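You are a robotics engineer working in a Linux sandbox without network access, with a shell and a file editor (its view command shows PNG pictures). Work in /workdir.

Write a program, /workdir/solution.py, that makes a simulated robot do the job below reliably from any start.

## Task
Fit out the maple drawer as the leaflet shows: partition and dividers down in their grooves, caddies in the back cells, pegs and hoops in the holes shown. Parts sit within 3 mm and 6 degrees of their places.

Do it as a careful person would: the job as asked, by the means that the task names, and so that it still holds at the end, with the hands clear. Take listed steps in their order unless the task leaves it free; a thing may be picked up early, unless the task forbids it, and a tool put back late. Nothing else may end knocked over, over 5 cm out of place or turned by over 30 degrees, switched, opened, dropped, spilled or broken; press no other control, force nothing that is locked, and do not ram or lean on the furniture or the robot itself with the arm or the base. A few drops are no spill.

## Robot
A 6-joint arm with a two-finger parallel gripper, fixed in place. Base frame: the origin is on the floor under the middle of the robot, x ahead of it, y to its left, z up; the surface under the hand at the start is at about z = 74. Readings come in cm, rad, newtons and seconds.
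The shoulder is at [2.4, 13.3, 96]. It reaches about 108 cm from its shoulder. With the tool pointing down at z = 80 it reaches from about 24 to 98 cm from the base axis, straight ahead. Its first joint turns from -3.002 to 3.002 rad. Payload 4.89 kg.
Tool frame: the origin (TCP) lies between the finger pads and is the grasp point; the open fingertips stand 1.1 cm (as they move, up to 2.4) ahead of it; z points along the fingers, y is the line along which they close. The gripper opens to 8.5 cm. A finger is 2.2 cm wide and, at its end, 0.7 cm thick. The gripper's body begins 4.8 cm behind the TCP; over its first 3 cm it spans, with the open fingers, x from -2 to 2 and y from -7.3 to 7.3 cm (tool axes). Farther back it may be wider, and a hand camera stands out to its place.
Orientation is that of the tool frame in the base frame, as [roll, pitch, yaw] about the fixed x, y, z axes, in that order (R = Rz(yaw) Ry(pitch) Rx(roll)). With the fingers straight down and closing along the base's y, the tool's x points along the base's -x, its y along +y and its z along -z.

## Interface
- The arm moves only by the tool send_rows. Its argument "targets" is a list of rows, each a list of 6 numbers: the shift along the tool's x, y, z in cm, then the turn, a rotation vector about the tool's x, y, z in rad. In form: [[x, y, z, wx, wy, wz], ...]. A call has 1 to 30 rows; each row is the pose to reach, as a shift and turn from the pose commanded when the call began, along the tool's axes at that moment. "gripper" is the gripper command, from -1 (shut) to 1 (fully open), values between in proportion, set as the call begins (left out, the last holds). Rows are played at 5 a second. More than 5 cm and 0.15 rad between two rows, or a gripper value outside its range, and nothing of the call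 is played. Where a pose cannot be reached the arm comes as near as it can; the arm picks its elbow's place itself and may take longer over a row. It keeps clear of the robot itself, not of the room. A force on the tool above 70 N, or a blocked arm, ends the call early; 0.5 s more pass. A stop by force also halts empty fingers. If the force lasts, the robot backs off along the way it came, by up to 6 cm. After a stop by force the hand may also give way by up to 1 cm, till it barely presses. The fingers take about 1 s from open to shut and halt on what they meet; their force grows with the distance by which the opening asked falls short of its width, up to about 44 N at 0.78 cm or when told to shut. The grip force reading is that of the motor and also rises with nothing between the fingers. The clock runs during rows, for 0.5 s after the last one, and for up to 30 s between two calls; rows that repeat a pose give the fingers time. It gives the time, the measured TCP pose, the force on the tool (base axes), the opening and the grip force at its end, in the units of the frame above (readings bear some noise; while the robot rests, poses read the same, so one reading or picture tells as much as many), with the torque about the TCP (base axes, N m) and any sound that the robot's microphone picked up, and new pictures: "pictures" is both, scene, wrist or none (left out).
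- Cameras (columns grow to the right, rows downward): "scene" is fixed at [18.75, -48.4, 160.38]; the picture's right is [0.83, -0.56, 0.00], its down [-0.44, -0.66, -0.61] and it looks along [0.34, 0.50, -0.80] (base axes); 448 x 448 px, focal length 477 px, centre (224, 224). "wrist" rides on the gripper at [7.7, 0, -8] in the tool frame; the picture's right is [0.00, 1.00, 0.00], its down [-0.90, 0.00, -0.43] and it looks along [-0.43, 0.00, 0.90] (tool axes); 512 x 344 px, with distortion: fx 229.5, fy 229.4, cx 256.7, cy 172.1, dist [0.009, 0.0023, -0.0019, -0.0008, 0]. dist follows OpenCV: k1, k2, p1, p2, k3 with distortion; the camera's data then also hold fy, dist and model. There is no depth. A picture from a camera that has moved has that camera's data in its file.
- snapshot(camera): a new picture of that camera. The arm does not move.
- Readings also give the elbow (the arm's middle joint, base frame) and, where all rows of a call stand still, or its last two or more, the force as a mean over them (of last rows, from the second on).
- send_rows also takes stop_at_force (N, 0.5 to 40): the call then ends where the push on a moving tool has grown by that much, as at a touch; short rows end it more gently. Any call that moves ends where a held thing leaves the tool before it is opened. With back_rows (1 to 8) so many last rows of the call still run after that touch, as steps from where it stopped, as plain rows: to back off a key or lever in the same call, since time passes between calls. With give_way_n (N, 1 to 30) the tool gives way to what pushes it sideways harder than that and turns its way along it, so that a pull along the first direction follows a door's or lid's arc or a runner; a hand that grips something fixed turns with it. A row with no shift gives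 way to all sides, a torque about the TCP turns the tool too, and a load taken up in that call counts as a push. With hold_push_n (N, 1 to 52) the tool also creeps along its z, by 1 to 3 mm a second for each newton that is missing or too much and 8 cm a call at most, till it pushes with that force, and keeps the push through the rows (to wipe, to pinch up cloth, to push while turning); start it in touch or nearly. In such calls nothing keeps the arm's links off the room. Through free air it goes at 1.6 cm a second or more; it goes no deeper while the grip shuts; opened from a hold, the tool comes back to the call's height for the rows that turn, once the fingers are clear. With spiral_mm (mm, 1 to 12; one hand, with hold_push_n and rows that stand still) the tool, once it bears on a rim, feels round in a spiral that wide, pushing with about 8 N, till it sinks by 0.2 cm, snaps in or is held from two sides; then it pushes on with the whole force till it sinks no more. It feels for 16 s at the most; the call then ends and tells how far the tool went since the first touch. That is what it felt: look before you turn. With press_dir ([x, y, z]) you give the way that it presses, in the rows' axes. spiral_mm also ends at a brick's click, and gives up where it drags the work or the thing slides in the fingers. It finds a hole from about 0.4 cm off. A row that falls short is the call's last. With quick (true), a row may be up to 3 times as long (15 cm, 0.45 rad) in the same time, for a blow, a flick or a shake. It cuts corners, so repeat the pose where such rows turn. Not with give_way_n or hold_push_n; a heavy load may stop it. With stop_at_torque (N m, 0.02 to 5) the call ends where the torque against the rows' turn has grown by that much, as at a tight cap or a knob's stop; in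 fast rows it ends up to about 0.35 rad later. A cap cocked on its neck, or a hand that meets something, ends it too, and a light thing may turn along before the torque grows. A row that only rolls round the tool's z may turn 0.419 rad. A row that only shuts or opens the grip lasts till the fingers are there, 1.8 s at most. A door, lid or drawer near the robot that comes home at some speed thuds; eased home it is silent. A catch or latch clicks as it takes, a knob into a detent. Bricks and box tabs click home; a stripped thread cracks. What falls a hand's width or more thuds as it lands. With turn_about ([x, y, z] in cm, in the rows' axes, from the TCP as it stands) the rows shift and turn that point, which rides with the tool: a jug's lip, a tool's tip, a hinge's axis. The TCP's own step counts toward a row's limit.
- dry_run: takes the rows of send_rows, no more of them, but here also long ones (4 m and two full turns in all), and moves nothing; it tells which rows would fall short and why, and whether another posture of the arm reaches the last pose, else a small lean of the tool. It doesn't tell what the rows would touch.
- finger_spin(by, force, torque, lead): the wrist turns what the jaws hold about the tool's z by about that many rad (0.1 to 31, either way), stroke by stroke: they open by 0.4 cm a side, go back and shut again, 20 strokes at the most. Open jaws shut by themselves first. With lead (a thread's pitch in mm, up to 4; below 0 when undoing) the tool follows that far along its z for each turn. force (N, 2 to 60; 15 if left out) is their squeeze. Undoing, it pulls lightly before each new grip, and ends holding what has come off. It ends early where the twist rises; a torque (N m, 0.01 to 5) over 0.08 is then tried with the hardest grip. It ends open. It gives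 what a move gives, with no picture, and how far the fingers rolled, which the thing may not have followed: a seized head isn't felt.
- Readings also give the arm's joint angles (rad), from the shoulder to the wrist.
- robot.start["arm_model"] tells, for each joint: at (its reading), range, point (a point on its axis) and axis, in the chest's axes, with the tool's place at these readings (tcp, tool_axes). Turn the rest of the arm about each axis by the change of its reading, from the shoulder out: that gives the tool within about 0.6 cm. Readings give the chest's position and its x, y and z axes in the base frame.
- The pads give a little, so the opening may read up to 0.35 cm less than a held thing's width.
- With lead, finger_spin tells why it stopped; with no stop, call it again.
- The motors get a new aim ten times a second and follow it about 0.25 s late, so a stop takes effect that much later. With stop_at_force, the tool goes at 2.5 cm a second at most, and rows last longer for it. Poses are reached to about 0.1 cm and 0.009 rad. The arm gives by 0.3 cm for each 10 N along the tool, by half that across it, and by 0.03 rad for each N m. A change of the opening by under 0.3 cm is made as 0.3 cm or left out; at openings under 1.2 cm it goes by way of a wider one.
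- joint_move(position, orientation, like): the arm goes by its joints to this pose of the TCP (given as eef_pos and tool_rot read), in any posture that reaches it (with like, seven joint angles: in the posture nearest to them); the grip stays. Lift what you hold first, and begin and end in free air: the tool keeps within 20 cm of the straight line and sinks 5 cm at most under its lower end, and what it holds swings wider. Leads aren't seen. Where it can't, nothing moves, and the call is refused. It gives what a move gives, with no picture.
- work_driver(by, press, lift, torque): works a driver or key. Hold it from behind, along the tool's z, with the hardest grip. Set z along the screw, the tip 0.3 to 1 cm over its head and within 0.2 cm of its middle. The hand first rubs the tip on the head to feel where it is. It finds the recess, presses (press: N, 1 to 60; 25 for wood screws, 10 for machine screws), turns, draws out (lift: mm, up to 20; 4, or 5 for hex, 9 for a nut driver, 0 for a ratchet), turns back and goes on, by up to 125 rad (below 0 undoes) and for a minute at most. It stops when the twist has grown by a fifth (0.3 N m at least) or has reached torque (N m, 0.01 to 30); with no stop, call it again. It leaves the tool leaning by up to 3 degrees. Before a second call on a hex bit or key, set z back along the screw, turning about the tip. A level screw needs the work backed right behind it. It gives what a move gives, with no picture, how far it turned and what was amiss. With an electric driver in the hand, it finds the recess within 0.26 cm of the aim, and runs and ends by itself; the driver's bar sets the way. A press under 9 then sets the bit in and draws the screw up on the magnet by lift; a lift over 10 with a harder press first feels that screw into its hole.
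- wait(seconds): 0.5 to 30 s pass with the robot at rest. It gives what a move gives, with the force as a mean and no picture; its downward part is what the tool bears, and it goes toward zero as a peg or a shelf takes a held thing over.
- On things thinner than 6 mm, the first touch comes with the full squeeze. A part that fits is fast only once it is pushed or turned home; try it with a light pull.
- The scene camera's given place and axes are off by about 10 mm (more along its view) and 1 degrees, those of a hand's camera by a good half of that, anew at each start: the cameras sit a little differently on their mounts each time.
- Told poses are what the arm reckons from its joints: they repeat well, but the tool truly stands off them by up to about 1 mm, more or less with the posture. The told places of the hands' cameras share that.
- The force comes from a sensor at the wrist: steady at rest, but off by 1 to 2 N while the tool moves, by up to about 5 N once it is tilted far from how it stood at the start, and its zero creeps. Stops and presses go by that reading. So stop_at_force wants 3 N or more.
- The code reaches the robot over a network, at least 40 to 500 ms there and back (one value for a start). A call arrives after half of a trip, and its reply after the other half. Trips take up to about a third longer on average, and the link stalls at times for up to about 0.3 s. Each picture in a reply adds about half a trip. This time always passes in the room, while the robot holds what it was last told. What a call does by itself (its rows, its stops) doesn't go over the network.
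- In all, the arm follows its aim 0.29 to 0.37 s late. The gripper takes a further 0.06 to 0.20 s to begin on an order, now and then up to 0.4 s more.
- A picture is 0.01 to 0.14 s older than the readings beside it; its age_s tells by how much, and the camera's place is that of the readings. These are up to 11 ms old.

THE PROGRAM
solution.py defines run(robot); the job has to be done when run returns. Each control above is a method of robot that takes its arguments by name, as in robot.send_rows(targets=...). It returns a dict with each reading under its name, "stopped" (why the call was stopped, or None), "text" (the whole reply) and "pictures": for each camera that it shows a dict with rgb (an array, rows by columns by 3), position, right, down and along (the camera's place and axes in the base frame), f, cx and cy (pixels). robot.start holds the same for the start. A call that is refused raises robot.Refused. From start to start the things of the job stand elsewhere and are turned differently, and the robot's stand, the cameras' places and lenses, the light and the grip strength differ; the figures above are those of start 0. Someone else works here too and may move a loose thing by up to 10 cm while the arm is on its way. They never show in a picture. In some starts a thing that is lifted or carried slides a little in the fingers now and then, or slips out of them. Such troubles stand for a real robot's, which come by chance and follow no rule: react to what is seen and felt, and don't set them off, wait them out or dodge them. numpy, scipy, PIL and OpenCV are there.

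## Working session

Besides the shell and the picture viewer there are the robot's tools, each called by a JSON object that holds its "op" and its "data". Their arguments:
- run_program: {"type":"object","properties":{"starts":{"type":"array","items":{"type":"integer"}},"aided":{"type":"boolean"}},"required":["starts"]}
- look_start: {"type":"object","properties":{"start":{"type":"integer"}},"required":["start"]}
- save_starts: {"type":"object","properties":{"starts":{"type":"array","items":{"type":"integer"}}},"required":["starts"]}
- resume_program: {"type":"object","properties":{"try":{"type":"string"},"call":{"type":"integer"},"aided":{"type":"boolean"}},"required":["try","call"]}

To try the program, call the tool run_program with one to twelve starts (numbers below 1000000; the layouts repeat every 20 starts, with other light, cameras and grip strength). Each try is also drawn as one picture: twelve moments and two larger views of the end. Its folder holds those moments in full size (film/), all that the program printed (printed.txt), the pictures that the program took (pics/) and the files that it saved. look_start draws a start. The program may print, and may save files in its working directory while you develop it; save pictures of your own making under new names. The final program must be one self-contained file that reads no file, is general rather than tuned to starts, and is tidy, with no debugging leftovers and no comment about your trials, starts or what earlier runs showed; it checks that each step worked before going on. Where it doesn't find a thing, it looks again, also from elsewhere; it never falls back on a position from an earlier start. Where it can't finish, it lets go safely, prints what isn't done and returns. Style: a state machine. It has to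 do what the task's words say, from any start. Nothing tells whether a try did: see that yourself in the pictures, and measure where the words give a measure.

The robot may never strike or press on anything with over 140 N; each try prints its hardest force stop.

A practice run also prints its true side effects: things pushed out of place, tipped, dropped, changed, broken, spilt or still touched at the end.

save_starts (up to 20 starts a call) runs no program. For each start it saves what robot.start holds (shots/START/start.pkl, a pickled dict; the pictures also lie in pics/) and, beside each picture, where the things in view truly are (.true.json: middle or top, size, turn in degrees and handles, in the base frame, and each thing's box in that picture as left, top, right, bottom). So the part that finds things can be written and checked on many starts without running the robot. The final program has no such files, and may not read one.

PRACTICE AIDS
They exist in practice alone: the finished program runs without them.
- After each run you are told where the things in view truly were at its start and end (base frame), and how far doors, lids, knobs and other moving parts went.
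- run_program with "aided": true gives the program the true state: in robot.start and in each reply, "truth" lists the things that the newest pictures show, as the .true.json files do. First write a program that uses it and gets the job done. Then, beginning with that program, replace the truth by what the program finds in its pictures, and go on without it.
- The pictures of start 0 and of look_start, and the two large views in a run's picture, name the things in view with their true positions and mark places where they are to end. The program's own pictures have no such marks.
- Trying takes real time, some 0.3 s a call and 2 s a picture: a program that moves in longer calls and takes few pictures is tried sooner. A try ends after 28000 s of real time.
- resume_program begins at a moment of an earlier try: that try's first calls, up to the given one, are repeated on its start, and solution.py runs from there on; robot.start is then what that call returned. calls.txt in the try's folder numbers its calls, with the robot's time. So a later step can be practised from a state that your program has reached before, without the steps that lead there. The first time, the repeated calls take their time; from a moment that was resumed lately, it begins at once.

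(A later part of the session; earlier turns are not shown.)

```bash
cd /workdir; cat src/a_base.py src/b_arm.py src/b2_shapes.py src/c_camera.py
```

```text
"""Fit out the maple drawer: partition, dividers, caddies, hoops and pegs.

Lengths are in cm, angles in rad, forces in N. The drawer's frame has its origin in the middle
of the hole grid on the pegboard's face, x from the front to the back and y toward the cells.
"""
import collections
import functools
import itertools

import cv2
import numpy as np
from scipy import ndimage
from scipy.optimize import least_squares
from scipy.spatial import Delaunay, cKDTree
from scipy.spatial.transform import Rotation

# ------------------------------------------------------------------------------ geometry

DOWN = np.diag([-1.0, 1.0, -1.0])
UP = np.array([0.0, 0.0, 1.0])
RANDOM = np.random.default_rng(1)


def turn(vector):
    return cv2.Rodrigues(np.array(vector, float))[0]


def turn_vector(matrix):
    return Rotation.from_matrix(matrix).as_rotvec()


def spin(yaw):
    return turn([0, 0, yaw])


def wrap(yaw):
    return (yaw + np.pi) % (2 * np.pi) - np.pi


def norm(vector):
    return np.linalg.norm(vector, axis=-1)


def unit(vector):
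    return vector / np.maximum(norm(vector), 1e-9)[..., None]


def cross(a, b):
    return np.array([a[1] * b[2] - a[2] * b[1], a[2] * b[0] - a[0] * b[2], a[0] * b[1] - a[1] * b[0]])


def angle(a, b):
    return np.arctan2(norm(cross(a, b)), a @ b)


class Frame:
    """A rigid pose. `a @ b` chains two poses and `a(points)` maps points out of the frame."""

    def __init__(self, p=(0, 0, 0), R=np.eye(3)):
        self.p, self.R = np.array(p, float), np.array(R, float)

    def __call__(self, points):
        return np.asarray(points, float) @ self.R.T + self.p

    def __matmul__(self, other):
        return Frame(self(other.p), self.R @ other.R)

    def inverse(self):
        return Frame(-self.p @ self.R, self.R.T)

    def local(self, points):
        return (np.asarray(points, float) - self.p) @ self.R

    def shifted(self, shift):
        return Frame(self.p + shift, self.R)

    def raised(self, rise):
        return self.shifted(rise * UP)

    def at_height(self, z):
        return self.raised(z - self.p[2])

    def backed(self, way):
        return self.shifted(-way * self.R[:, 2])

    def nudged(self, step):
        """This pose after a shift and a turn (six numbers) along its own axes."""
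        return self @ Frame(step[:3], turn(step[3:]))

    def step_to(self, other):
        return np.r_[self.local(other.p), turn_vector(self.R.T @ other.R)]

    @property
    def yaw(self):
        return np.arctan2(self.R[1, 0], self.R[0, 0])


def level(x, y, z, yaw=0.0):
    return Frame([x, y, z], spin(yaw))


def hand_axes(yaw=0.0, pitch=0.0, roll=0.0):
    """Tool axes; at zero the fingers point down, with the camera on the side of the robot."""
    return spin(yaw) @ turn([0, pitch, 0]) @ turn([roll, 0, 0]) @ DOWN


# ------------------------------------------------------------------------------ the arm

JAW_WIDTHS = [0.0, 0.84, 1.71, 3.04, 4.25, 6.45, 8.53]
JAW_ORDERS = [-1.0, -0.8, -0.6, -0.3, 0.0, 0.5, 1.0]
CAMERA_ON_TOOL = np.array([7.7, 0.0, -8.0])
WRIST_TO_TCP, WRIST_LINK, SIDE_OFFSET, ARM_SPAN = 24.2, 10.0, 13.4, 81.6
ROLL_LIMIT = 2.98


def tip_reach(width):
    """How far the fingertips stand ahead of the TCP at this opening."""
    return 2.4 - 1.3 * (width / 8.5) ** 2.2


def tool_pose(reply):
    return Frame(reply["eef_pos"], Rotation.from_euler("xyz", reply["tool_rot"]).as_matrix())


class Arm:
    """Moves the tool through poses given in the base frame."""

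    def __init__(self, robot):
        self.robot = robot
        self.shoulder = np.add(robot.start["chest position"], robot.start["arm_model"]["point"][0])
        self.read(robot.start)
        self.aim = self.pose

    def read(self, reply):
        self.reply = reply
        self.pose = tool_pose(reply)
        self.force = np.array(reply.get("mean force", reply["wrist_force"]), float)
        self.width = reply["width"]
        self.stopped = bool(reply["stopped"]) or any("out of reach" in key for key in reply)

    def links(self, pose):
        """The wrist's middle, and the directions of its short link and of its offset to the side."""
        wrist = pose.p - WRIST_TO_TCP * pose.R[:, 2]
        x, y, _ = wrist - self.shoulder
        heading = np.arctan2(y, x) - np.arcsin(SIDE_OFFSET / max(np.hypot(x, y), 14.0))
        side = np.array([-np.sin(heading), np.cos(heading), 0.0])
        return wrist, unit(cross(side, pose.R[:, 2])), side

    def wrist_points(self, pose):
        wrist, link, side = self.links(pose)
        return wrist + np.cumsum([0 * link, WRIST_LINK * link, -SIDE_OFFSET * side], 0)

    def posture(self, pose):
        """The first joint's angle, the last joint's angle and the reach to spare at a pose."""
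        wrist, link, side = self.links(pose)
        roll = np.arctan2(cross(link, pose.R[:, 0]) @ pose.R[:, 2], link @ pose.R[:, 0])
        span = norm(wrist + WRIST_LINK * link - SIDE_OFFSET * side - self.shoulder)
        return np.arctan2(-side[0], side[1]), roll, min(ARM_SPAN - span, span - 17.0)

    def reaches(self, pose, spare=0.7):
        _, roll, reach = self.posture(pose)
        return reach > spare and abs(roll) < ROLL_LIMIT

    def drawn_in(self, pose):
        """The pose, moved toward the shoulder as far as it takes to reach it."""
        inward = unit((self.shoulder - pose.p) * [1, 1, 0])
        poses = (pose.shifted(inward * way) for way in range(30))
        return next((other for other in poses if self.posture(other)[2] > 0.7), pose)

    def split(self, pose):
        """A pose as position, lean and a yaw counted the way the last joint can turn."""
        lean = unit(cross(-UP, pose.R[:, 2])) * angle(-UP, pose.R[:, 2])
        yaw = Frame(R=turn(-lean) @ pose.R @ DOWN).yaw
        heading, roll, _ = self.posture(pose)
        return np.r_[pose.p, lean, heading - roll + wrap(yaw - heading + roll)]

    def between(self, start, end, stride, swing):
        a, b = self.split(start), self.split(end)
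        count = max(norm(b[:3] - a[:3]) / stride, (norm(b[3:6] - a[3:6]) + abs(b[6] - a[6])) / swing)
        count = max(1, int(np.ceil(count)))
        steps = [a + (b - a) * (k + 1) / count for k in range(count)]
        return [Frame(s[:3], turn(s[3:6]) @ spin(s[6]) @ DOWN) for s in steps]

    def play(self, poses, **options):
        """Send one call. Rows count from the robot's own aim, which is followed by where the tool comes to rest."""
        rows = [[float(value) for value in self.aim.step_to(pose)] for pose in poses]
        self.read(self.robot.send_rows(targets=rows, **options))
        self.aim = self.pose if self.stopped or "hold_push_n" in options else poses[-1]
        if rows[-2:-1] == rows[-1:]:
            self.aim = self.aim.nudged(0.3 * self.aim.step_to(self.pose))
        return not self.stopped

    def move(self, *waypoints, stride=4.5, swing=0.13, rest=1, width=None, **options):
        """Go through the waypoints on straight lines; False if the arm was stopped on the way."""
        poses, start = [], self.aim
        for waypoint in waypoints:
            poses += self.between(start, waypoint, stride, swing)
            start = waypoint
        poses += [start] * rest
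        if width is not None:
            options["gripper"] = float(np.interp(width, JAW_WIDTHS, JAW_ORDERS))
        while poses:
            count = 1
            while count < min(30, len(poses)) and norm(self.aim.step_to(poses[count])[3:]) < 2.0:
                count += 1
            batch, poses = poses[:count], poses[count:]
            if not self.play(batch, **options):
                return False
        return True

    def feel(self, pose, force=5.0):
        """Go slowly toward a pose; False if something was touched first."""
        return self.move(pose, stride=0.5, stop_at_force=force)

    def jaws(self, width):
        return self.move(rest=3, width=width)

    def turned_as(self, pose, tolerances):
        return bool((np.abs(turn_vector(pose.R @ self.pose.R.T)) < tolerances).all())

    def settle(self, pose, tolerances):
        """Go to a pose till the tool's turn is right. The motors ignore tiny turns, so it swings in anew each time."""
        self.move(pose, stride=2.5, rest=2)
        for _ in range(3):
            if not self.stopped and not self.turned_as(pose, tolerances):
                self.move(pose @ Frame(R=turn(RANDOM.normal(size=3) * 0.012)), pose, rest=2)
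        return not self.stopped

# ------------------------------------------------------------------------------ shapes

def across(axis):
    """Two unit vectors at right angles to an axis and to each other."""
    first = unit(cross(axis, np.eye(3)[np.argmin(np.abs(axis))]))
    return first, cross(axis, first)


def spaced(start, end, gap, inset=0.0):
    """Points along a line, at most `gap` apart, that keep `inset` away from its ends."""
    start, end = np.array(start, float), np.array(end, float)
    length = norm(end - start)
    inset = min(inset, 0.3 * length)
    count = int(np.ceil((length - 2 * inset) / gap)) + 1
    return start + np.linspace(inset, length - inset, max(count, 2))[:, None] * unit(end - start)


def scattered(points, count):
    """The indices of so many points that lie far apart."""
    chosen, gaps = [], norm(points - points.mean(0))
    for _ in range(count):
        chosen.append(gaps.argmax())
        gaps = np.minimum(gaps, norm(points - points[chosen[-1]]))
    return chosen


class Solid:
    """A union of convex pieces, each the common part of six slabs (normal, offset, half width)."""

    def __init__(self, slabs=np.zeros((0, 6, 5))):
        self.slabs = np.asarray(slabs, np.float32)

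    def __add__(self, other):
        return Solid(np.concatenate([self.slabs, other.slabs]))

    def placed(self, pose):
        normals = self.slabs[..., :3] @ pose.R.T
        return Solid(np.dstack([normals, self.slabs[..., 3] + normals @ pose.p, self.slabs[..., 4]]))

    def heights(self, points):
        flat = np.reshape(points, (-1, 3)).astype(np.float32)
        normals = self.slabs[..., :3].transpose(1, 0, 2)
        return normals @ flat.T - self.slabs[..., 3].T[..., None]

    def gaps(self, points):
        """A lower bound of each piece's distance to each point; negative inside."""
        return (np.abs(self.heights(points)) - self.slabs[..., 4].T[..., None]).max(0)

    def distance(self, points):
        return self.gaps(points).min(0, initial=99.0)

    def near(self, point, radius):
        return Solid(self.slabs[self.gaps(point)[:, 0] < radius])

    def first_hit(self, eye, points):
        """How far along the line from the eye to each point the solid is met; 1 is at the point."""
        start, hits = self.heights(eye), []
        for batch in np.array_split(points, 1 + len(points) * len(self.slabs) // 40000):
            slope = self.heights(batch) - start
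            slope[np.abs(slope) < 1e-6] = 1e-6
            middle, half = -start / slope, (self.slabs[..., 4].T[..., None] - 0.03) / np.abs(slope)
            enter, leave = (middle - half).max(0), (middle + half).min(0)
            hits.append(np.where((enter < leave) & (enter > 0.03), enter, 9.0).min(0, initial=9.0))
        return np.concatenate(hits)


class Shape:
    """Boxes (low corner, high corner[, pose]) and rods (end, end, radius) that make one body.

    gap: the spacing of points on its edges; core: how deep its colour is sure; pivot: the middle of its thick part;
    radii: about how far it reaches from each of its axes.
    """

    def __init__(self, boxes=(), rods=(), gap=0.45, core=0.2, pivot=None):
        self.core = core
        slabs, edges, skin, self.rods, self.corners = [], [], [], [], []
        for low, high, *pose in boxes:
            pose = pose[0] if pose else Frame()
            middle, half = pose(np.add(low, high) / 2), np.abs(np.subtract(high, low)) / 2
            slabs.append([[*n, n @ middle, h] for n, h in zip(pose.R.T, half)] * 2)
            self.corners.append(pose(list(itertools.product(*zip(low, high)))))
            for axis, signs in itertools.product(range(3), itertools.product((-1, 1), repeat=2)):
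                along, first, second = np.roll(pose.R.T, -axis, 0)
                length, *sides = np.roll(half, -axis)
                first, second = first * signs[0], second * signs[1]
                corner = middle + first * sides[0] + second * sides[1]
                ends = corner - along * length, corner + along * length
                edges += [[point, along, first, second] for point in spaced(*ends, gap, 0.15)]
            ticks = [np.linspace(a, b, 2 + int(abs(b - a) / 1.3)) for a, b in zip(low, high)]
            grid = np.stack(np.meshgrid(*ticks), -1).reshape(-1, 3)
            skin += list(pose(grid[((grid == low) | (grid == high)).any(1)]))
        for start, end, radius in rods:
            start, end = np.array(start, float), np.array(end, float)
            axis, middle = unit(end - start), (start + end) / 2
            first, second = across(axis)
            spokes = [first * np.cos(a) + second * np.sin(a) for a in np.arange(20) * np.pi / 10]
            slabs.append([[*axis, axis @ middle, norm(end - start) / 2]]
                         + [[*n, n @ middle, 0.97 * radius] for n in spokes[:10:2]])
            for centre, out in ((start, -axis), (end, axis)):
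                edges += [[centre + radius * n, cross(axis, n), n, out] for n in spokes if radius > 0.5]
            skin += [p + radius * n for p in spaced(start, end, max(1.0, radius))
                     for n in spokes[::2 if radius > 0.5 else 5]]
            self.rods.append((spaced(start, end, gap, 0.2), axis, radius))
        self.solid = Solid(slabs)
        point, along, first, second = np.array(edges).transpose(1, 0, 2)
        sharp = ((self.solid.distance(point + 0.06 * (first - second)) > 0)
                 & (self.solid.distance(point + 0.06 * (second - first)) > 0))
        self.edges = point[sharp], along[sharp]
        self.skin = np.array(skin)
        self.middle, self.size = (self.skin.min(0) + self.skin.max(0)) / 2, np.ptp(self.skin, axis=0)
        self.foot, self.pivot = self.middle - self.size[2] / 2 * UP, np.array(pivot or self.middle)
        self.radii = norm(self.size * (1 - np.eye(3))) / 3

    def turned(self, axes):
        """The pose that turns the shape about its pivot."""
        return Frame(self.pivot - axes @ self.pivot, axes)

    def lying(self, axes):
        """The pose with these axes that has the shape's middle over the origin and its lowest point at zero."""
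        return Frame(-axes @ self.middle - ((self.skin - self.middle) @ axes[2]).min() * UP, axes)

    def probes(self):
        """A few points deeper in the shape than its core, and a few on its edges and wires with their directions."""
        random = np.random.default_rng(0)
        cloud = self.middle + self.size * random.uniform(-0.5, 0.5, (6000, 3))
        wires = [(line, np.tile(axis, (len(line), 1))) for line, axis, radius in self.rods if radius < 0.5]
        points, directions = map(np.concatenate, zip(self.edges, *wires))
        chosen = scattered(points, 40)
        inner = cloud[self.solid.distance(cloud) < -self.core]
        return inner[scattered(inner, 20)], points[chosen], directions[chosen]

    def outline(self, eye):
        """Points on the edges and contours seen from the eye, and their directions."""
        points, directions = [self.edges[0]], [self.edges[1]]
        for line, axis, radius in self.rods:
            ray = cross(axis, cross(eye - line[0], axis))
            lean = min(radius / max(norm(ray), 1e-6), 1.0)
            for side in (-1, 1):
                points.append(line + radius * (side * np.sqrt(1 - lean ** 2) * cross(axis, unit(ray))
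                                               + lean * unit(ray)))
                directions.append(np.tile(axis, (len(line), 1)))
        points, directions = np.concatenate(points), np.concatenate(directions)
        seen = self.solid.first_hit(eye, points) >= 1
        return points[seen], directions[seen]


def blocks(xs, ys, zs):
    """Boxes for all combinations of the spans (from, to, from, to, ...) along the three axes."""
    spans = [list(zip(cuts[::2], cuts[1::2])) for cuts in (xs, ys, zs)]
    return [tuple(zip(*box)) for box in itertools.product(*spans)]


def mirrored(*cuts):
    return [-cut for cut in cuts[::-1]] + list(cuts)


def strut(start, end, half_x, half_width):
    """A box between two points (y, z) of the tool's closing plane."""
    (y0, z0), (y1, z1) = start, end
    pose = Frame([0, y0, z0], turn([np.arctan2(z1 - z0, y1 - y0), 0, 0]))
    return (-half_x, -0.3, -half_width), (half_x, np.hypot(y1 - y0, z1 - z0) + 0.3, half_width), pose


@functools.lru_cache(None)
def hand_shape(width):
    """The gripper, the camera and the wrist in the tool frame."""
    tip, half = tip_reach(width), width / 2
    boxes = [((7.0, -1.8, -12.0), (10.4, 1.8, -8.0)), ((3.0, -0.9, -13.5), (8.0, 0.9, -10.0)),
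             ((-5.9, -2.0, -12.0), (-3.0, 2.0, -7.4)), ((-2.0, -3.7, -8.0), (2.0, 3.7, -4.8))]
    for side in (-1, 1):
        joint, knuckle = (side * (half + 2.5), tip - 5.1), (side * (5.5 + 0.085 * width), -6.3 - 0.28 * width)
        boxes += [((-1.1, side * half, tip - 3.8), (1.1, side * (half + 0.72), tip)),
                  strut((side * (half + 0.7), tip - 2.7), joint, 1.1, 0.55), strut(joint, knuckle, 1.4, 0.65),
                  strut((side * (half + 0.8), tip - 4.4), (side * 1.3, -7.7), 2.0, 0.7)]
    return Shape(boxes, [((0, 0, -7.3), (0, 0, -19), 4.0), ((0, 0, -19), (0, 0, -29), 5.0)], gap=9.0)


# Each part's frame has its origin in the middle of its top or handle, z up.
PARTITION = Shape(blocks(mirrored(13), (-0.6, 0.2), (-6, 0)) + blocks(mirrored(3.93, 4.87, 13), (0.2, 0.6), (-6, 0)))
LONG_DIVIDER = Shape(blocks(mirrored(13), mirrored(0.4), (-5.6, -2.8))
                     + blocks(mirrored(3.93, 4.87, 13), mirrored(0.4), (-2.8, 0)))
CROSS_DIVIDER = Shape(blocks(mirrored(9.8), mirrored(0.4), (-2.8, 0))
                      + blocks(mirrored(2.73, 3.67, 9.8), mirrored(0.4), (-5.6, -2.8)))
CADDY = Shape(blocks(mirrored(2.63), mirrored(3.38, 3.63), (-7.4, -3.6))
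              + blocks(mirrored(2.38, 2.63), mirrored(3.63), (-7.4, -3.6))
              + blocks(mirrored(2.63), mirrored(3.63), (-7.4, -7.1))
              + blocks(mirrored(2.35), mirrored(0.2), (-7.2, -1.75))
              + blocks(mirrored(1.7), mirrored(0.53), (-1.75, -0.05)), gap=0.35, core=0.06)
HOOP = Shape(rods=[((-2.2, 0, 0), (2.2, 0, 0), 0.73)] + [
    ((s * a[0], 0, a[1]), (s * b[0], 0, b[1]), radius) for s in (-1, 1) for a, b, radius in (
        ((2.2, 0), (5.2, 0), 0.3), ((5.2, 0), (6.08, -0.37), 0.3), ((6.08, -0.37), (6.45, -1.25), 0.3),
        ((6.45, -1.25), (6.45, -6.97), 0.3), ((6.45, -6.97), (6.45, -7.22), 0.76),
        ((6.45, -7.22), (6.45, -8.12), 0.3))], gap=0.35, core=0.35, pivot=(0, 0, 0))
PEG = Shape(rods=[((0, 0, -0.25), (0, 0, -0.85), 0.8), ((0, 0, -0.65), (0, 0, -6.56), 0.98),
                  ((0, 0, -6.56), (0, 0, -7.5), 0.3)], gap=0.3, core=0.35, pivot=(0, 0, -3.4))

RIM = 5.08
DRAWER = Shape(blocks(mirrored(13.21), (-8.96, 29.75), (-2.2, -1)) + blocks(mirrored(12.51), (-8.96, 8.98), (-1, 0))
               + blocks(mirrored(14.01), (-10.45, -8.96, 29.75, 30.54), (-2.2, RIM))
               + blocks(mirrored(13.21, 14.01), (-8.96, 29.75), (-2.2, RIM))
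               + blocks(mirrored(12.51, 13.21), (-8.96, 9.01, 10.28, 16.06, 16.94, 22.46, 23.34, 29.07), (-1, RIM))
               + blocks(mirrored(3.96, 4.83, 13.21), (29.07, 29.75), (-1, RIM))
               + blocks((-15.82, -14.01), (-11.39, 31.49), (-2.2, 6.22)), gap=0.8)
HOLES = np.array([(4.0 * (row - 2.5), 4.3 * (column - 1.5), 0) for row in range(6) for column in range(4)])
RACK = Shape(blocks(mirrored(8.5), mirrored(10.4), (0, 0.8))
             + blocks(mirrored(6.1, 7.9), mirrored(0.57, 3.63, 4.77, 7.83, 8.97, 10.4), (0.8, 2.3)), gap=0.8)
HOOP_BOARD = Shape(blocks(mirrored(9.8), mirrored(9.8), (0, 1.5)), gap=0.8)
LEAFLET = Shape([((0, -21, 0), (0.2, 21, 30.3), Frame(R=turn([0, np.pi / 6, 0])))], gap=1.5, core=0.04)

# ------------------------------------------------------------------------------ pictures

class Lens:
    """What is learnt about the hand camera: how it sits off its told pose, and how it sees maple."""

    def __init__(self):
        self.mount, self.maple = np.zeros(6), np.zeros(3, np.float32)


class View:
    """One picture of the hand camera."""

    def __init__(self, reply, lens):
        data = reply["pictures"]["wrist"]
        self.rgb = np.asarray(data["rgb"])
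        self.lens = lens
        self.width = reply["width"]
        self.tool = tool_pose(reply)
        left, _, right = np.linalg.svd(np.array([data["right"], data["down"], data["along"]]).T)
        self.told = Frame(data["position"], left @ right)
        self.focal = np.array([data["f"], data.get("fy", data["f"])])
        self.centre = np.array([data["cx"], data["cy"]])
        self.dist = np.array(data.get("dist", np.zeros(5)), float)
        self.size = np.array(self.rgb.shape[1::-1])

    @property
    def camera(self):
        return self.told.nudged(self.lens.mount)

    def distort(self, xy):
        k1, k2, p1, p2, k3 = self.dist
        x, y = xy[..., 0], xy[..., 1]
        r2 = np.minimum(x * x + y * y, 4.0)
        scale = 1 + r2 * (k1 + r2 * (k2 + r2 * k3))
        return np.stack([x * scale + 2 * p1 * x * y + p2 * (r2 + 2 * x * x),
                         y * scale + 2 * p2 * x * y + p1 * (r2 + 2 * y * y)], -1)

    def project(self, points):
        local = self.camera.local(points)
        return self.distort(local[..., :2] / np.maximum(local[..., 2:], 0.1)) * self.focal + self.centre

    def rays(self, pixels):
        """The directions of these pixels, scaled to a depth of one."""
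        xy = seen = (np.asarray(pixels, float) - self.centre) / self.focal
        for _ in range(3):
            xy = xy + seen - self.distort(xy)
        return np.concatenate([xy, np.ones_like(xy[..., :1])], -1) @ self.camera.R.T

    def on_plane(self, pixels, z):
        rays, eye = self.rays(pixels), self.camera.p
        return eye + rays * (z - eye[2]) / np.minimum(rays[..., 2:], -1e-3)

    def free(self):
        """Which pixels are not taken up by the fingers."""
        mask = np.ones(self.rgb.shape[:2], np.uint8)
        for corners in hand_shape(round(self.width, 1)).corners[4:]:
            hull = cv2.convexHull(np.round(self.project(self.tool(corners))).astype(np.int32))
            cv2.fillConvexPoly(mask, hull, 0)
        mask[[0, -1]] = mask[:, [0, -1]] = 0
        return cv2.erode(mask, np.ones((5, 5), np.uint8))

    def shows(self, pixels):
        return sample(self.free, pixels) > 0

    def slopes(self):
        """Per pixel: the colours' slopes to the right and downward, and the brightness around it."""
        smooth = cv2.GaussianBlur(self.rgb.astype(np.float32), (0, 0), 0.7)
        brightness = cv2.GaussianBlur(smooth.mean(2), (0, 0), 2.0) + 25
        return np.dstack([cv2.Sobel(smooth, -1, 1, 0) / 8, cv2.Sobel(smooth, -1, 0, 1) / 8, brightness])

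    def spots(self):
        return dark_spots(self.rgb)

    def colours(self):
        """Per pixel, as logarithms: red over green, blue over green, and brightness."""
        red, green, blue = cv2.split(np.log(cv2.GaussianBlur(self.rgb.astype(np.float32), (0, 0), 1.0) + 6))
        return np.dstack([red - green, blue - green, (red + green + blue) / 3])

    def grain(self):
        return float(np.percentile(norm(self.slopes[::3, ::3, :3]), 35))


def sample(image, pixels):
    """Values of an image at fractional pixels of any array shape."""
    flat = pixels.reshape(-1, 2).astype(np.float32)
    padded = np.concatenate([flat, np.zeros((-len(flat) % 1024, 2), np.float32)]).reshape(-1, 1024, 2)
    if not len(flat):
        return np.zeros(pixels.shape[:-1] + image.shape[2:], image.dtype)
    values = cv2.remap(image, padded, None, cv2.INTER_LINEAR, borderMode=cv2.BORDER_REPLICATE)
    return values.reshape((-1,) + image.shape[2:])[:len(flat)].reshape(pixels.shape[:-1] + image.shape[2:])


def dark_spots(rgb):
    """The centres of small dark spots on a lighter ground."""
    grey = rgb.astype(np.float32).mean(2)
    disc = cv2.getStructuringElement(cv2.MORPH_ELLIPSE, (21, 21))
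    depth = 1 - grey / np.maximum(cv2.morphologyEx(cv2.GaussianBlur(grey, (0, 0), 1.0), cv2.MORPH_CLOSE, disc), 1)
    labels, _ = ndimage.label(depth > 0.25)
    spots = []
    for rows, columns in ndimage.find_objects(labels):
        top, bottom, left, right = rows.start - 2, rows.stop + 2, columns.start - 2, columns.stop + 2
        if min(top, left) < 0 or bottom > grey.shape[0] or right > grey.shape[1] or max(bottom - top, right - left) > 26:
            continue
        patch = depth[top:bottom, left:right]
        weight = np.clip((patch - 0.15) / max(0.7 * patch.max() - 0.15, 0.05), 0, 1)
        if max(weight[0].max(), weight[-1].max(), weight[:, 0].max(), weight[:, -1].max()) > 0.3:
            continue
        ys, xs = np.mgrid[top:bottom, left:right]
        spots.append([np.average(xs, weights=weight), np.average(ys, weights=weight)])
    return np.array(spots).reshape(-1, 2)
```

```bash
cd /workdir; cat src/d_fit.py src/e_drawer.py src/f_search.py
```

```text
def edge_strength(view, slopes, nx, ny):
    """How fast the colour changes along a normal, and how much that looks like an edge across it."""
    crossing = norm(slopes[..., :3] * nx + slopes[..., 3:6] * ny)
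    running = norm(slopes[..., :3] * ny - slopes[..., 3:6] * nx)
    return crossing, np.maximum(crossing - 1.5 * running - view.grain, 0) / slopes[..., 6]


def edge_profile(view, pixels, normals, reach):
    """The edge strength at half-pixel steps along each point's normal."""
    steps = np.arange(-reach, reach + 0.1, 0.5)
    slopes = sample(view.slopes, pixels[:, None] + steps[:, None] * normals[:, None])
    return steps, *edge_strength(view, slopes, normals[:, :1, None], normals[:, 1:, None])


def seen_outline(view, shape, pose, screen):
    """The outline points that the view shows, in the shape's frame, with their pixels and normals."""
    eye = view.camera.p
    points, directions = shape.outline(pose.local(eye))
    world = pose(points)
    pixels = view.project(world)
    along = view.project(pose(points + 0.05 * directions)) - pixels
    keep = view.shows(pixels) & (view.camera.local(world)[:, 2] > 3)
    keep &= norm(along) > 0.012 * view.focal[0] / norm(world - eye)
    keep[keep] = screen.first_hit(eye, world[keep]) >= 1
    return points[keep], pixels[keep], unit(along[keep])[:, ::-1] * [1, -1]


def edge_hits(views, shape, pose, screen, flatness=0.0):
    """For each outline point, from 0 to 1: how well it lies on an edge. With a flatness, only where it runs across."""
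    hits = []
    for view in views:
        _, pixels, normals = seen_outline(view, shape, pose, screen)
        flat = np.abs(normals[:, 1]) >= flatness
        steps, crossing, strength = edge_profile(view, pixels[flat], normals[flat], 2.0)
        peak = crossing.argmax(1)
        hits += list(np.minimum(strength[np.arange(len(peak)), peak] / 0.04, 1) * (np.abs(steps[peak]) < 1.2))
    return np.array(hits)


def edge_support(views, shape, pose, screen=Solid()):
    """The share of a shape's outline that lies on edges of the pictures."""
    hits = edge_hits(views, shape, pose, screen)
    return hits.sum() / max(len(hits), 25)


def fit_edges(views, shape, pose, spread, reaches=(6, 3, 2), screen=Solid(), expected=None):
    """Move a shape till its outline lies on the pictures' edges.

    `spread` is how far it is likely to be from the expected pose, along and about its own axes.
    """
    expected, spread = expected or pose, np.maximum(spread, 1e-4)
    for reach in reaches:
        slopes, offsets, weights = [np.zeros((0, 6))], [[]], [[]]
        for view in views:
            points, pixels, normals = seen_outline(view, shape, pose, screen)
            steps, crossing, strength = edge_profile(view, pixels, normals, reach + 0.5)
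            before, here, after = crossing[:, :-2], crossing[:, 1:-1], crossing[:, 2:]
            merit = np.sqrt(strength[:, 1:-1]) * ((here > before) & (here >= after))
            merit *= np.exp(-0.7 * (steps[1:-1] / reach) ** 2)
            best = np.arange(len(points)), merit.argmax(1)
            fraction = (before - after)[best] / np.minimum((before - 2 * here + after)[best], -1e-6)
            offsets.append(steps[1:-1][best[1]] + 0.25 * np.clip(fraction, -1, 1))
            weights.append(np.minimum(merit[best] ** 2 / 0.06, 1))
            slopes.append(np.stack([((view.project(pose.nudged(step)(points)) - pixels) * normals).sum(1) / 1e-3
                                    for step in 1e-3 * np.eye(6)], 1))
        slopes, offsets, weights = map(np.concatenate, (slopes, offsets, weights))
        step, pull = np.zeros(6), pose.step_to(expected)
        for scale in np.geomspace(reach, max(0.5, reach / 4), 6):
            trust = weights / (1 + ((offsets - slopes @ step) / scale) ** 2) ** 2
            step = np.linalg.solve((slopes.T * trust) @ slopes + np.diag(spread ** -2),
                                   (slopes.T * trust) @ offsets + pull / spread ** 2)
        pose = pose.nudged(step)
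    return pose



# ------------------------------------------------------------------------------ finding the drawer

TABLE_Z, PEGBOARD_Z = 74.0, 76.22
Match = collections.namedtuple("Match", "view holes pixels")


def match_holes(view, drawer, gate):
    """The holes that have a dark spot within the gate, and the pixels of those spots."""
    gaps, nearest = cKDTree(view.on_plane(view.spots, PEGBOARD_Z)).query(drawer(HOLES))
    return Match(view, HOLES[gaps < gate], view.spots[nearest[gaps < gate]])


def fit_holes(matches, drawer, lens=None):
    """Fit the drawer to its holes, and with a lens the camera's mount too."""
    start = np.r_[drawer.p[:2], drawer.yaw, lens.mount if lens else []]

    def misfit(x):
        if lens:
            lens.mount = x[3:].copy()
        pose = level(x[0], x[1], PEGBOARD_Z, x[2])
        errors = [(view.project(pose(holes)) - pixels).ravel() for view, holes, pixels in matches]
        return np.concatenate(errors + [0.2 * (x - start)])

    best = least_squares(misfit, start, loss="soft_l1", f_scale=0.3).x
    misfit(best)
    return level(best[0], best[1], PEGBOARD_Z, best[2])


def grid_guesses(view, most=10):
    """Ways to lay the hole grid over a picture's dark spots, the best first, each as pose and match."""
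    spots = view.on_plane(view.spots, PEGBOARD_Z)
    tree, guesses, distinct = cKDTree(spots), [], []
    for first, second in tree.query_pairs(4.6):
        step = spots[second] - spots[first]
        yaw = np.arctan2(step[1], step[0])
        grid = HOLES @ spin(yaw).T * max(norm(step), 3.4) / 4.0
        for origin, gaps, nearest in zip(spots[first] - grid, *tree.query((spots[first] - grid)[:, None] + grid)):
            if np.sum(gaps < 0.7) >= 6:
                guesses.append((level(*origin, yaw), Match(view, HOLES[gaps < 0.7], view.spots[nearest[gaps < 0.7]])))
    for pose, match in sorted(guesses, key=lambda guess: -len(guess[1].holes)):
        if len(distinct) < most and all(norm(other.p - pose.p) > 2 for other, _ in distinct):
            distinct.append((fit_holes([match], pose), match))
    return distinct


def whole_grids(views):
    """The guesses with so many holes that the grid fits in one place only."""
    return [(pose, match) for view in views for pose, match in grid_guesses(view, 1) if len(match.holes) > 20]


def best_drawer(views, guesses, screen=Solid()):
    """Among the guesses, each either way round, the one whose rim the pictures show; or None."""
    guesses = [guess @ level(0, 0, 0, yaw) for guess in guesses for yaw in (0, np.pi)]
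    support = [edge_support(views, DRAWER, guess, screen) for guess in guesses]
    return guesses[np.argmax(support)] if max(support, default=0) > 0.5 else None


def calibrate(views, lens):
    """Learn the lens from several views of the empty pegboard. Gives the drawer's pose, or None."""
    grids = whole_grids(views)
    if len(grids) < 3:
        return None
    drawer = grids[-1][0]
    matches = [match._replace(holes=match.holes * np.sign(pose.R[:, 0] @ drawer.R[:, 0])) for pose, match in grids]
    for gate in (0.8, 0.4, 0.4):
        drawer = fit_holes(matches, drawer, lens)
        matches = [match_holes(view, drawer, gate) for view in views]
    between = drawer(HOLES[HOLES[:, 0] < 9] + [2, 0, 0])
    lens.maple = np.median([sample(match.view.colours, match.view.project(between)) for _, match in grids], (0, 1))
    return best_drawer(views, [drawer])


# ------------------------------------------------------------------------------ finding things

TABLE_COLOUR = (-0.27, 0.08, -0.45), (0.05, 0.045, 0.3)
QUARTER_TURNS = [turn(np.pi / 2 * np.array(steps)) for steps in
                 ((0, 0, 0), (1, 0, 0), (-1, 0, 0), (0, 1, 0), (0, -1, 0), (2, 0, 0))]
HALF_TURNS = [np.eye(3)] + [turn(np.pi * axis) for axis in np.eye(3)[::-1]]


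class Clues:
    """What one picture holds beyond the known things: how far it sees, and where its other edges are."""

    def __init__(self, view, things):
        self.view, self.camera = view, view.camera
        screen, eye = sum((shape.solid.placed(pose) for shape, pose in things), Solid()), view.camera.p
        pixels = np.stack(np.meshgrid(*[np.arange(1.5, side, 4) for side in view.size]), -1)
        depth = 100 * screen.first_hit(eye, eye + 100 * view.rays(pixels).reshape(-1, 3))
        self.depth = cv2.resize(depth.reshape(pixels.shape[:2]), view.size, interpolation=cv2.INTER_NEAREST) * view.free
        known = np.zeros_like(view.free)
        for shape, pose in things:
            _, pixels, normals = seen_outline(view, shape, pose, screen)
            for step in range(-4, 5):
                known[self.cells(pixels + step * normals[:, ::-1] * [1, -1])] = 1
        fresh = view.free > cv2.dilate(known, np.ones((3, 3), np.uint8))
        self.edge_gaps = np.array([self.gaps_to_edges(slant, fresh) for slant in np.arange(8) * np.pi / 8])

    def cells(self, pixels):
        columns, rows = np.moveaxis(np.clip(pixels + 0.5, 0, self.view.size - 1).astype(np.int32), -1, 0)
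        return rows, columns

    def gaps_to_edges(self, slant, fresh):
        """Each pixel's distance, in quarter pixels, to an edge that runs at this angle."""
        normal = np.float32([-np.sin(slant), np.cos(slant)])
        crossing, strength = edge_strength(self.view, self.view.slopes, *normal)
        sides = [cv2.warpAffine(crossing, np.c_[np.eye(2), side * normal], self.view.size) for side in (-1, 1)]
        strength = strength * fresh * (crossing >= np.maximum(*sides))
        gaps = [cv2.distanceTransform(np.uint8(strength < least), cv2.DIST_L2, 3) + extra
                for least, extra in ((0.03, 0), (0.012, 1))]
        return np.uint8(np.minimum(4 * np.minimum(*gaps), 255))

    def locate(self, points):
        """The pixels of points, their depths, and whether they would be seen."""
        local = (points - np.float32(self.camera.p)) @ np.float32(self.camera.R)
        depth = np.maximum(local[..., 2], 1)
        pixels = self.view.distort(local[..., :2] / depth[..., None]) * np.float32(self.view.focal)
        cells = self.cells(pixels + np.float32(self.view.centre))
        return local, cells, (depth > 3) & (depth < self.depth[cells] + 0.3)

    def colour_votes(self, likeness, points):
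        _, cells, seen = self.locate(points)
        return likeness[cells] * seen

    def edge_votes(self, points, directions, slack):
        local, cells, seen = self.locate(points)
        way = directions @ np.float32(self.camera.R)
        way = way[..., :2] * local[..., 2:] - local[..., :2] * way[..., 2:]
        sector = np.int32(np.arctan2(way[..., 1], way[..., 0]) * (8 / np.pi) + 8.5) % 8
        reach = 4 * (1.2 + slack * self.view.focal[0] / np.maximum(local[..., 2], 3))
        return (np.maximum(1 - self.edge_gaps[(sector, *cells)] / reach, 0) - 0.3) * seen


def likeness(view, colour, pixels=None):
    """Per pixel, from -1 to 1: how like it is to a colour, given as mean and spread beside maple."""
    mean, spread = np.float32(colour)
    colours = view.colours if pixels is None else sample(view.colours, pixels)
    return np.clip(1.3 - (((colours - view.lens.maple - mean) / spread) ** 2).sum(-1) / 5, -1, 1)


def colour_share(views, kind, pose, screen):
    """From -1 to 1: how well the pictures have a kind's colour where a thing of that kind would be."""
    points, votes = pose(kind.shape.probes[0]), []
    for view in views:
        pixels = view.project(points)
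        seen = view.shows(pixels) & (screen.first_hit(view.camera.p, points) >= 1)
        votes += list(likeness(view, kind.colour, pixels[seen & (view.camera.local(points)[:, 2] > 3)]))
    return sum(votes) / max(len(votes), 1)


class Search:
    """Looks for things of one kind in several pictures, by scoring and improving many guessed poses."""

    def __init__(self, clues, kind, fallen=False):
        self.clues, self.kind, self.shape, self.fallen = clues, kind, kind.shape, fallen
        likes = [np.float16(likeness(clue.view, kind.colour)) for clue in clues]
        self.news = [np.where((clue.depth < 100) & (like > 0), 0.5 * like, like) for clue, like in zip(clues, likes)]
        inner, edge, self.directions = map(np.float32, self.shape.probes)
        self.inner, self.edge = inner - np.float32(self.shape.pivot), edge - np.float32(self.shape.pivot)

    def scores(self, pivots, axes, slack):
        total = np.zeros(len(pivots))
        for batch in np.array_split(np.arange(len(pivots)), 1 + len(pivots) // 3000):
            back, place = np.float32(axes[batch]).transpose(0, 2, 1), np.float32(pivots[batch, None])
            inner, edge, directions = self.inner @ back + place, self.edge @ back + place, self.directions @ back
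            total[batch] = np.minimum(edge[..., 2].min(1) - TABLE_Z + slack, 0)
            for clue, colour in zip(self.clues, self.news):
                votes = clue.colour_votes(colour, inner)
                near = votes.any(1)
                total[batch[near]] += (votes[near].mean(1, dtype=float)
                                       + 2 * clue.edge_votes(edge[near], directions[near], slack).mean(1))
        return total

    def guesses(self, cloud, count):
        """Poses that put the shape on those points of the cloud where the pictures agree on its colour."""
        votes = sum(clue.colour_votes(colour, cloud) for clue, colour in zip(self.clues, self.news))
        chance = np.clip(np.float64(votes) - 0.5, 1e-3, 2) ** 2
        seeds = cloud[RANDOM.choice(len(cloud), count, p=chance / chance.sum())]
        stances = np.array(QUARTER_TURNS if self.fallen else [axes for axes, _ in self.kind.stances])
        stance = RANDOM.integers(len(stances), size=count)
        tilts = RANDOM.normal(size=(count, 3)) * RANDOM.choice([0.03, 0.2, 0.6], (count, 1)) * self.fallen
        axes = (Rotation.from_rotvec(RANDOM.uniform(-np.pi, np.pi, (count, 1)) * UP)
                * Rotation.from_rotvec(tilts)).as_matrix() @ stances[stance]
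        pivots = seeds - np.einsum("nij,nj->ni", axes, RANDOM.choice(self.inner, count))
        if not self.fallen:
            pivots[:, 2] = np.array([TABLE_Z + rise + self.shape.lying(turned)(self.shape.pivot)[2]
                                      for turned, rise in self.kind.stances])[stance]
        return pivots, axes

    def improved(self, pivots, axes, slack, brood=12):
        """Each pose, or the best of some slightly different ones."""
        steps = RANDOM.normal(size=(len(pivots), brood, 6)) * slack * (np.arange(brood) / brood)[:, None]
        steps[..., 3:] /= self.shape.radii if self.fallen else max(self.shape.size) / 3
        steps *= 1 if self.fallen else [1, 1, 0, 0, 0, 1]
        turns = Rotation.from_rotvec(steps[..., 3:].reshape(-1, 3)).as_matrix().reshape(-1, brood, 3, 3)
        pivots, axes = pivots[:, None] + steps[..., :3], axes[:, None] @ turns if self.fallen else turns @ axes[:, None]
        scores = self.scores(pivots.reshape(-1, 3), axes.reshape(-1, 3, 3), slack).reshape(-1, brood)
        best = np.arange(len(scores)), scores.argmax(1)
        return pivots[best], axes[best], scores[best]

    def distinct(self, pivots, axes, scores, count):
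        """The best poses that differ from each other."""
        spans, kept = axes.transpose(0, 2, 1) * self.shape.size[:, None] / 2, []
        for index in np.argsort(-scores)[:20 * count]:
            swings = np.minimum(norm(spans[kept] - spans[index]), norm(spans[kept] + spans[index])).max(1)
            if len(kept) < count and np.maximum(norm(pivots[kept] - pivots[index]), swings).min(initial=99) > 1.4:
                kept.append(index)
        return pivots[kept], axes[kept]

    def candidates(self, cloud):
        pivots, axes = self.guesses(np.float32(cloud), 30000 if self.fallen else 14000)
        pivots, axes = self.distinct(pivots, axes, self.scores(pivots, axes, 1.3), 200)
        for slack, count in ((1.3, 150), (1.0, 100), (0.7, 60), (0.5, 30), (0.3, 20), (0.2, 12)):
            for _ in range(4 if self.fallen else 2):
                pivots, axes, scores = self.improved(pivots, axes, slack)
            pivots, axes = self.distinct(pivots, axes, scores, count)
        return [Frame(pivot - turned @ self.shape.pivot, turned) for pivot, turned in zip(pivots, axes)]


class Table:
    """The green table top, as a grid of points."""

    def __init__(self, views):
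        self.points = np.stack(np.meshgrid(np.arange(0.0, 140), np.arange(-90.0, 90), [TABLE_Z]), -1)[:, :, 0]
        votes = 0
        for view in views:
            pixels = view.project(self.points)
            votes = votes + likeness(view, TABLE_COLOUR, pixels) * view.shows(pixels)
        self.top = ndimage.binary_opening(votes > 0.7, np.ones((4, 4)))
        self.outline = Delaunay(self.points[self.top][::7, :2])

    def holds(self, points):
        return self.outline.find_simplex(points[..., :2]) >= 0

    def cloud(self, around, reach):
        """Random points in the space just over the table and within reach; only those near a point if given."""
        low, high = self.outline.min_bound, self.outline.max_bound
        if around is not None:
            low, high = around[:2] - 20, around[:2] + 20
        points = RANDOM.uniform((*low, TABLE_Z + 0.3), (*high, TABLE_Z + 10), (100000, 3))
        inside = self.holds(points) & (norm(points[:, :2]) < reach)
        return points[inside] if inside.any() else points

    def add(self, things):
        """Count as top what these things hide of it. What is left out then is its edge and things of no concern."""
        skin = np.concatenate([pose(shape.skin)[:, :2] for shape, pose in things])
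        hidden = cKDTree(skin).query(self.points[..., :2])[0] < 4
        self.top = ndimage.binary_closing(self.top | hidden, iterations=3) & self.holds(self.points)

    def room(self, points):
        """How far the top reaches around each point."""
        return sample(np.float32(ndimage.distance_transform_edt(self.top)), points[:, :2] - self.points[0, 0, :2])
```

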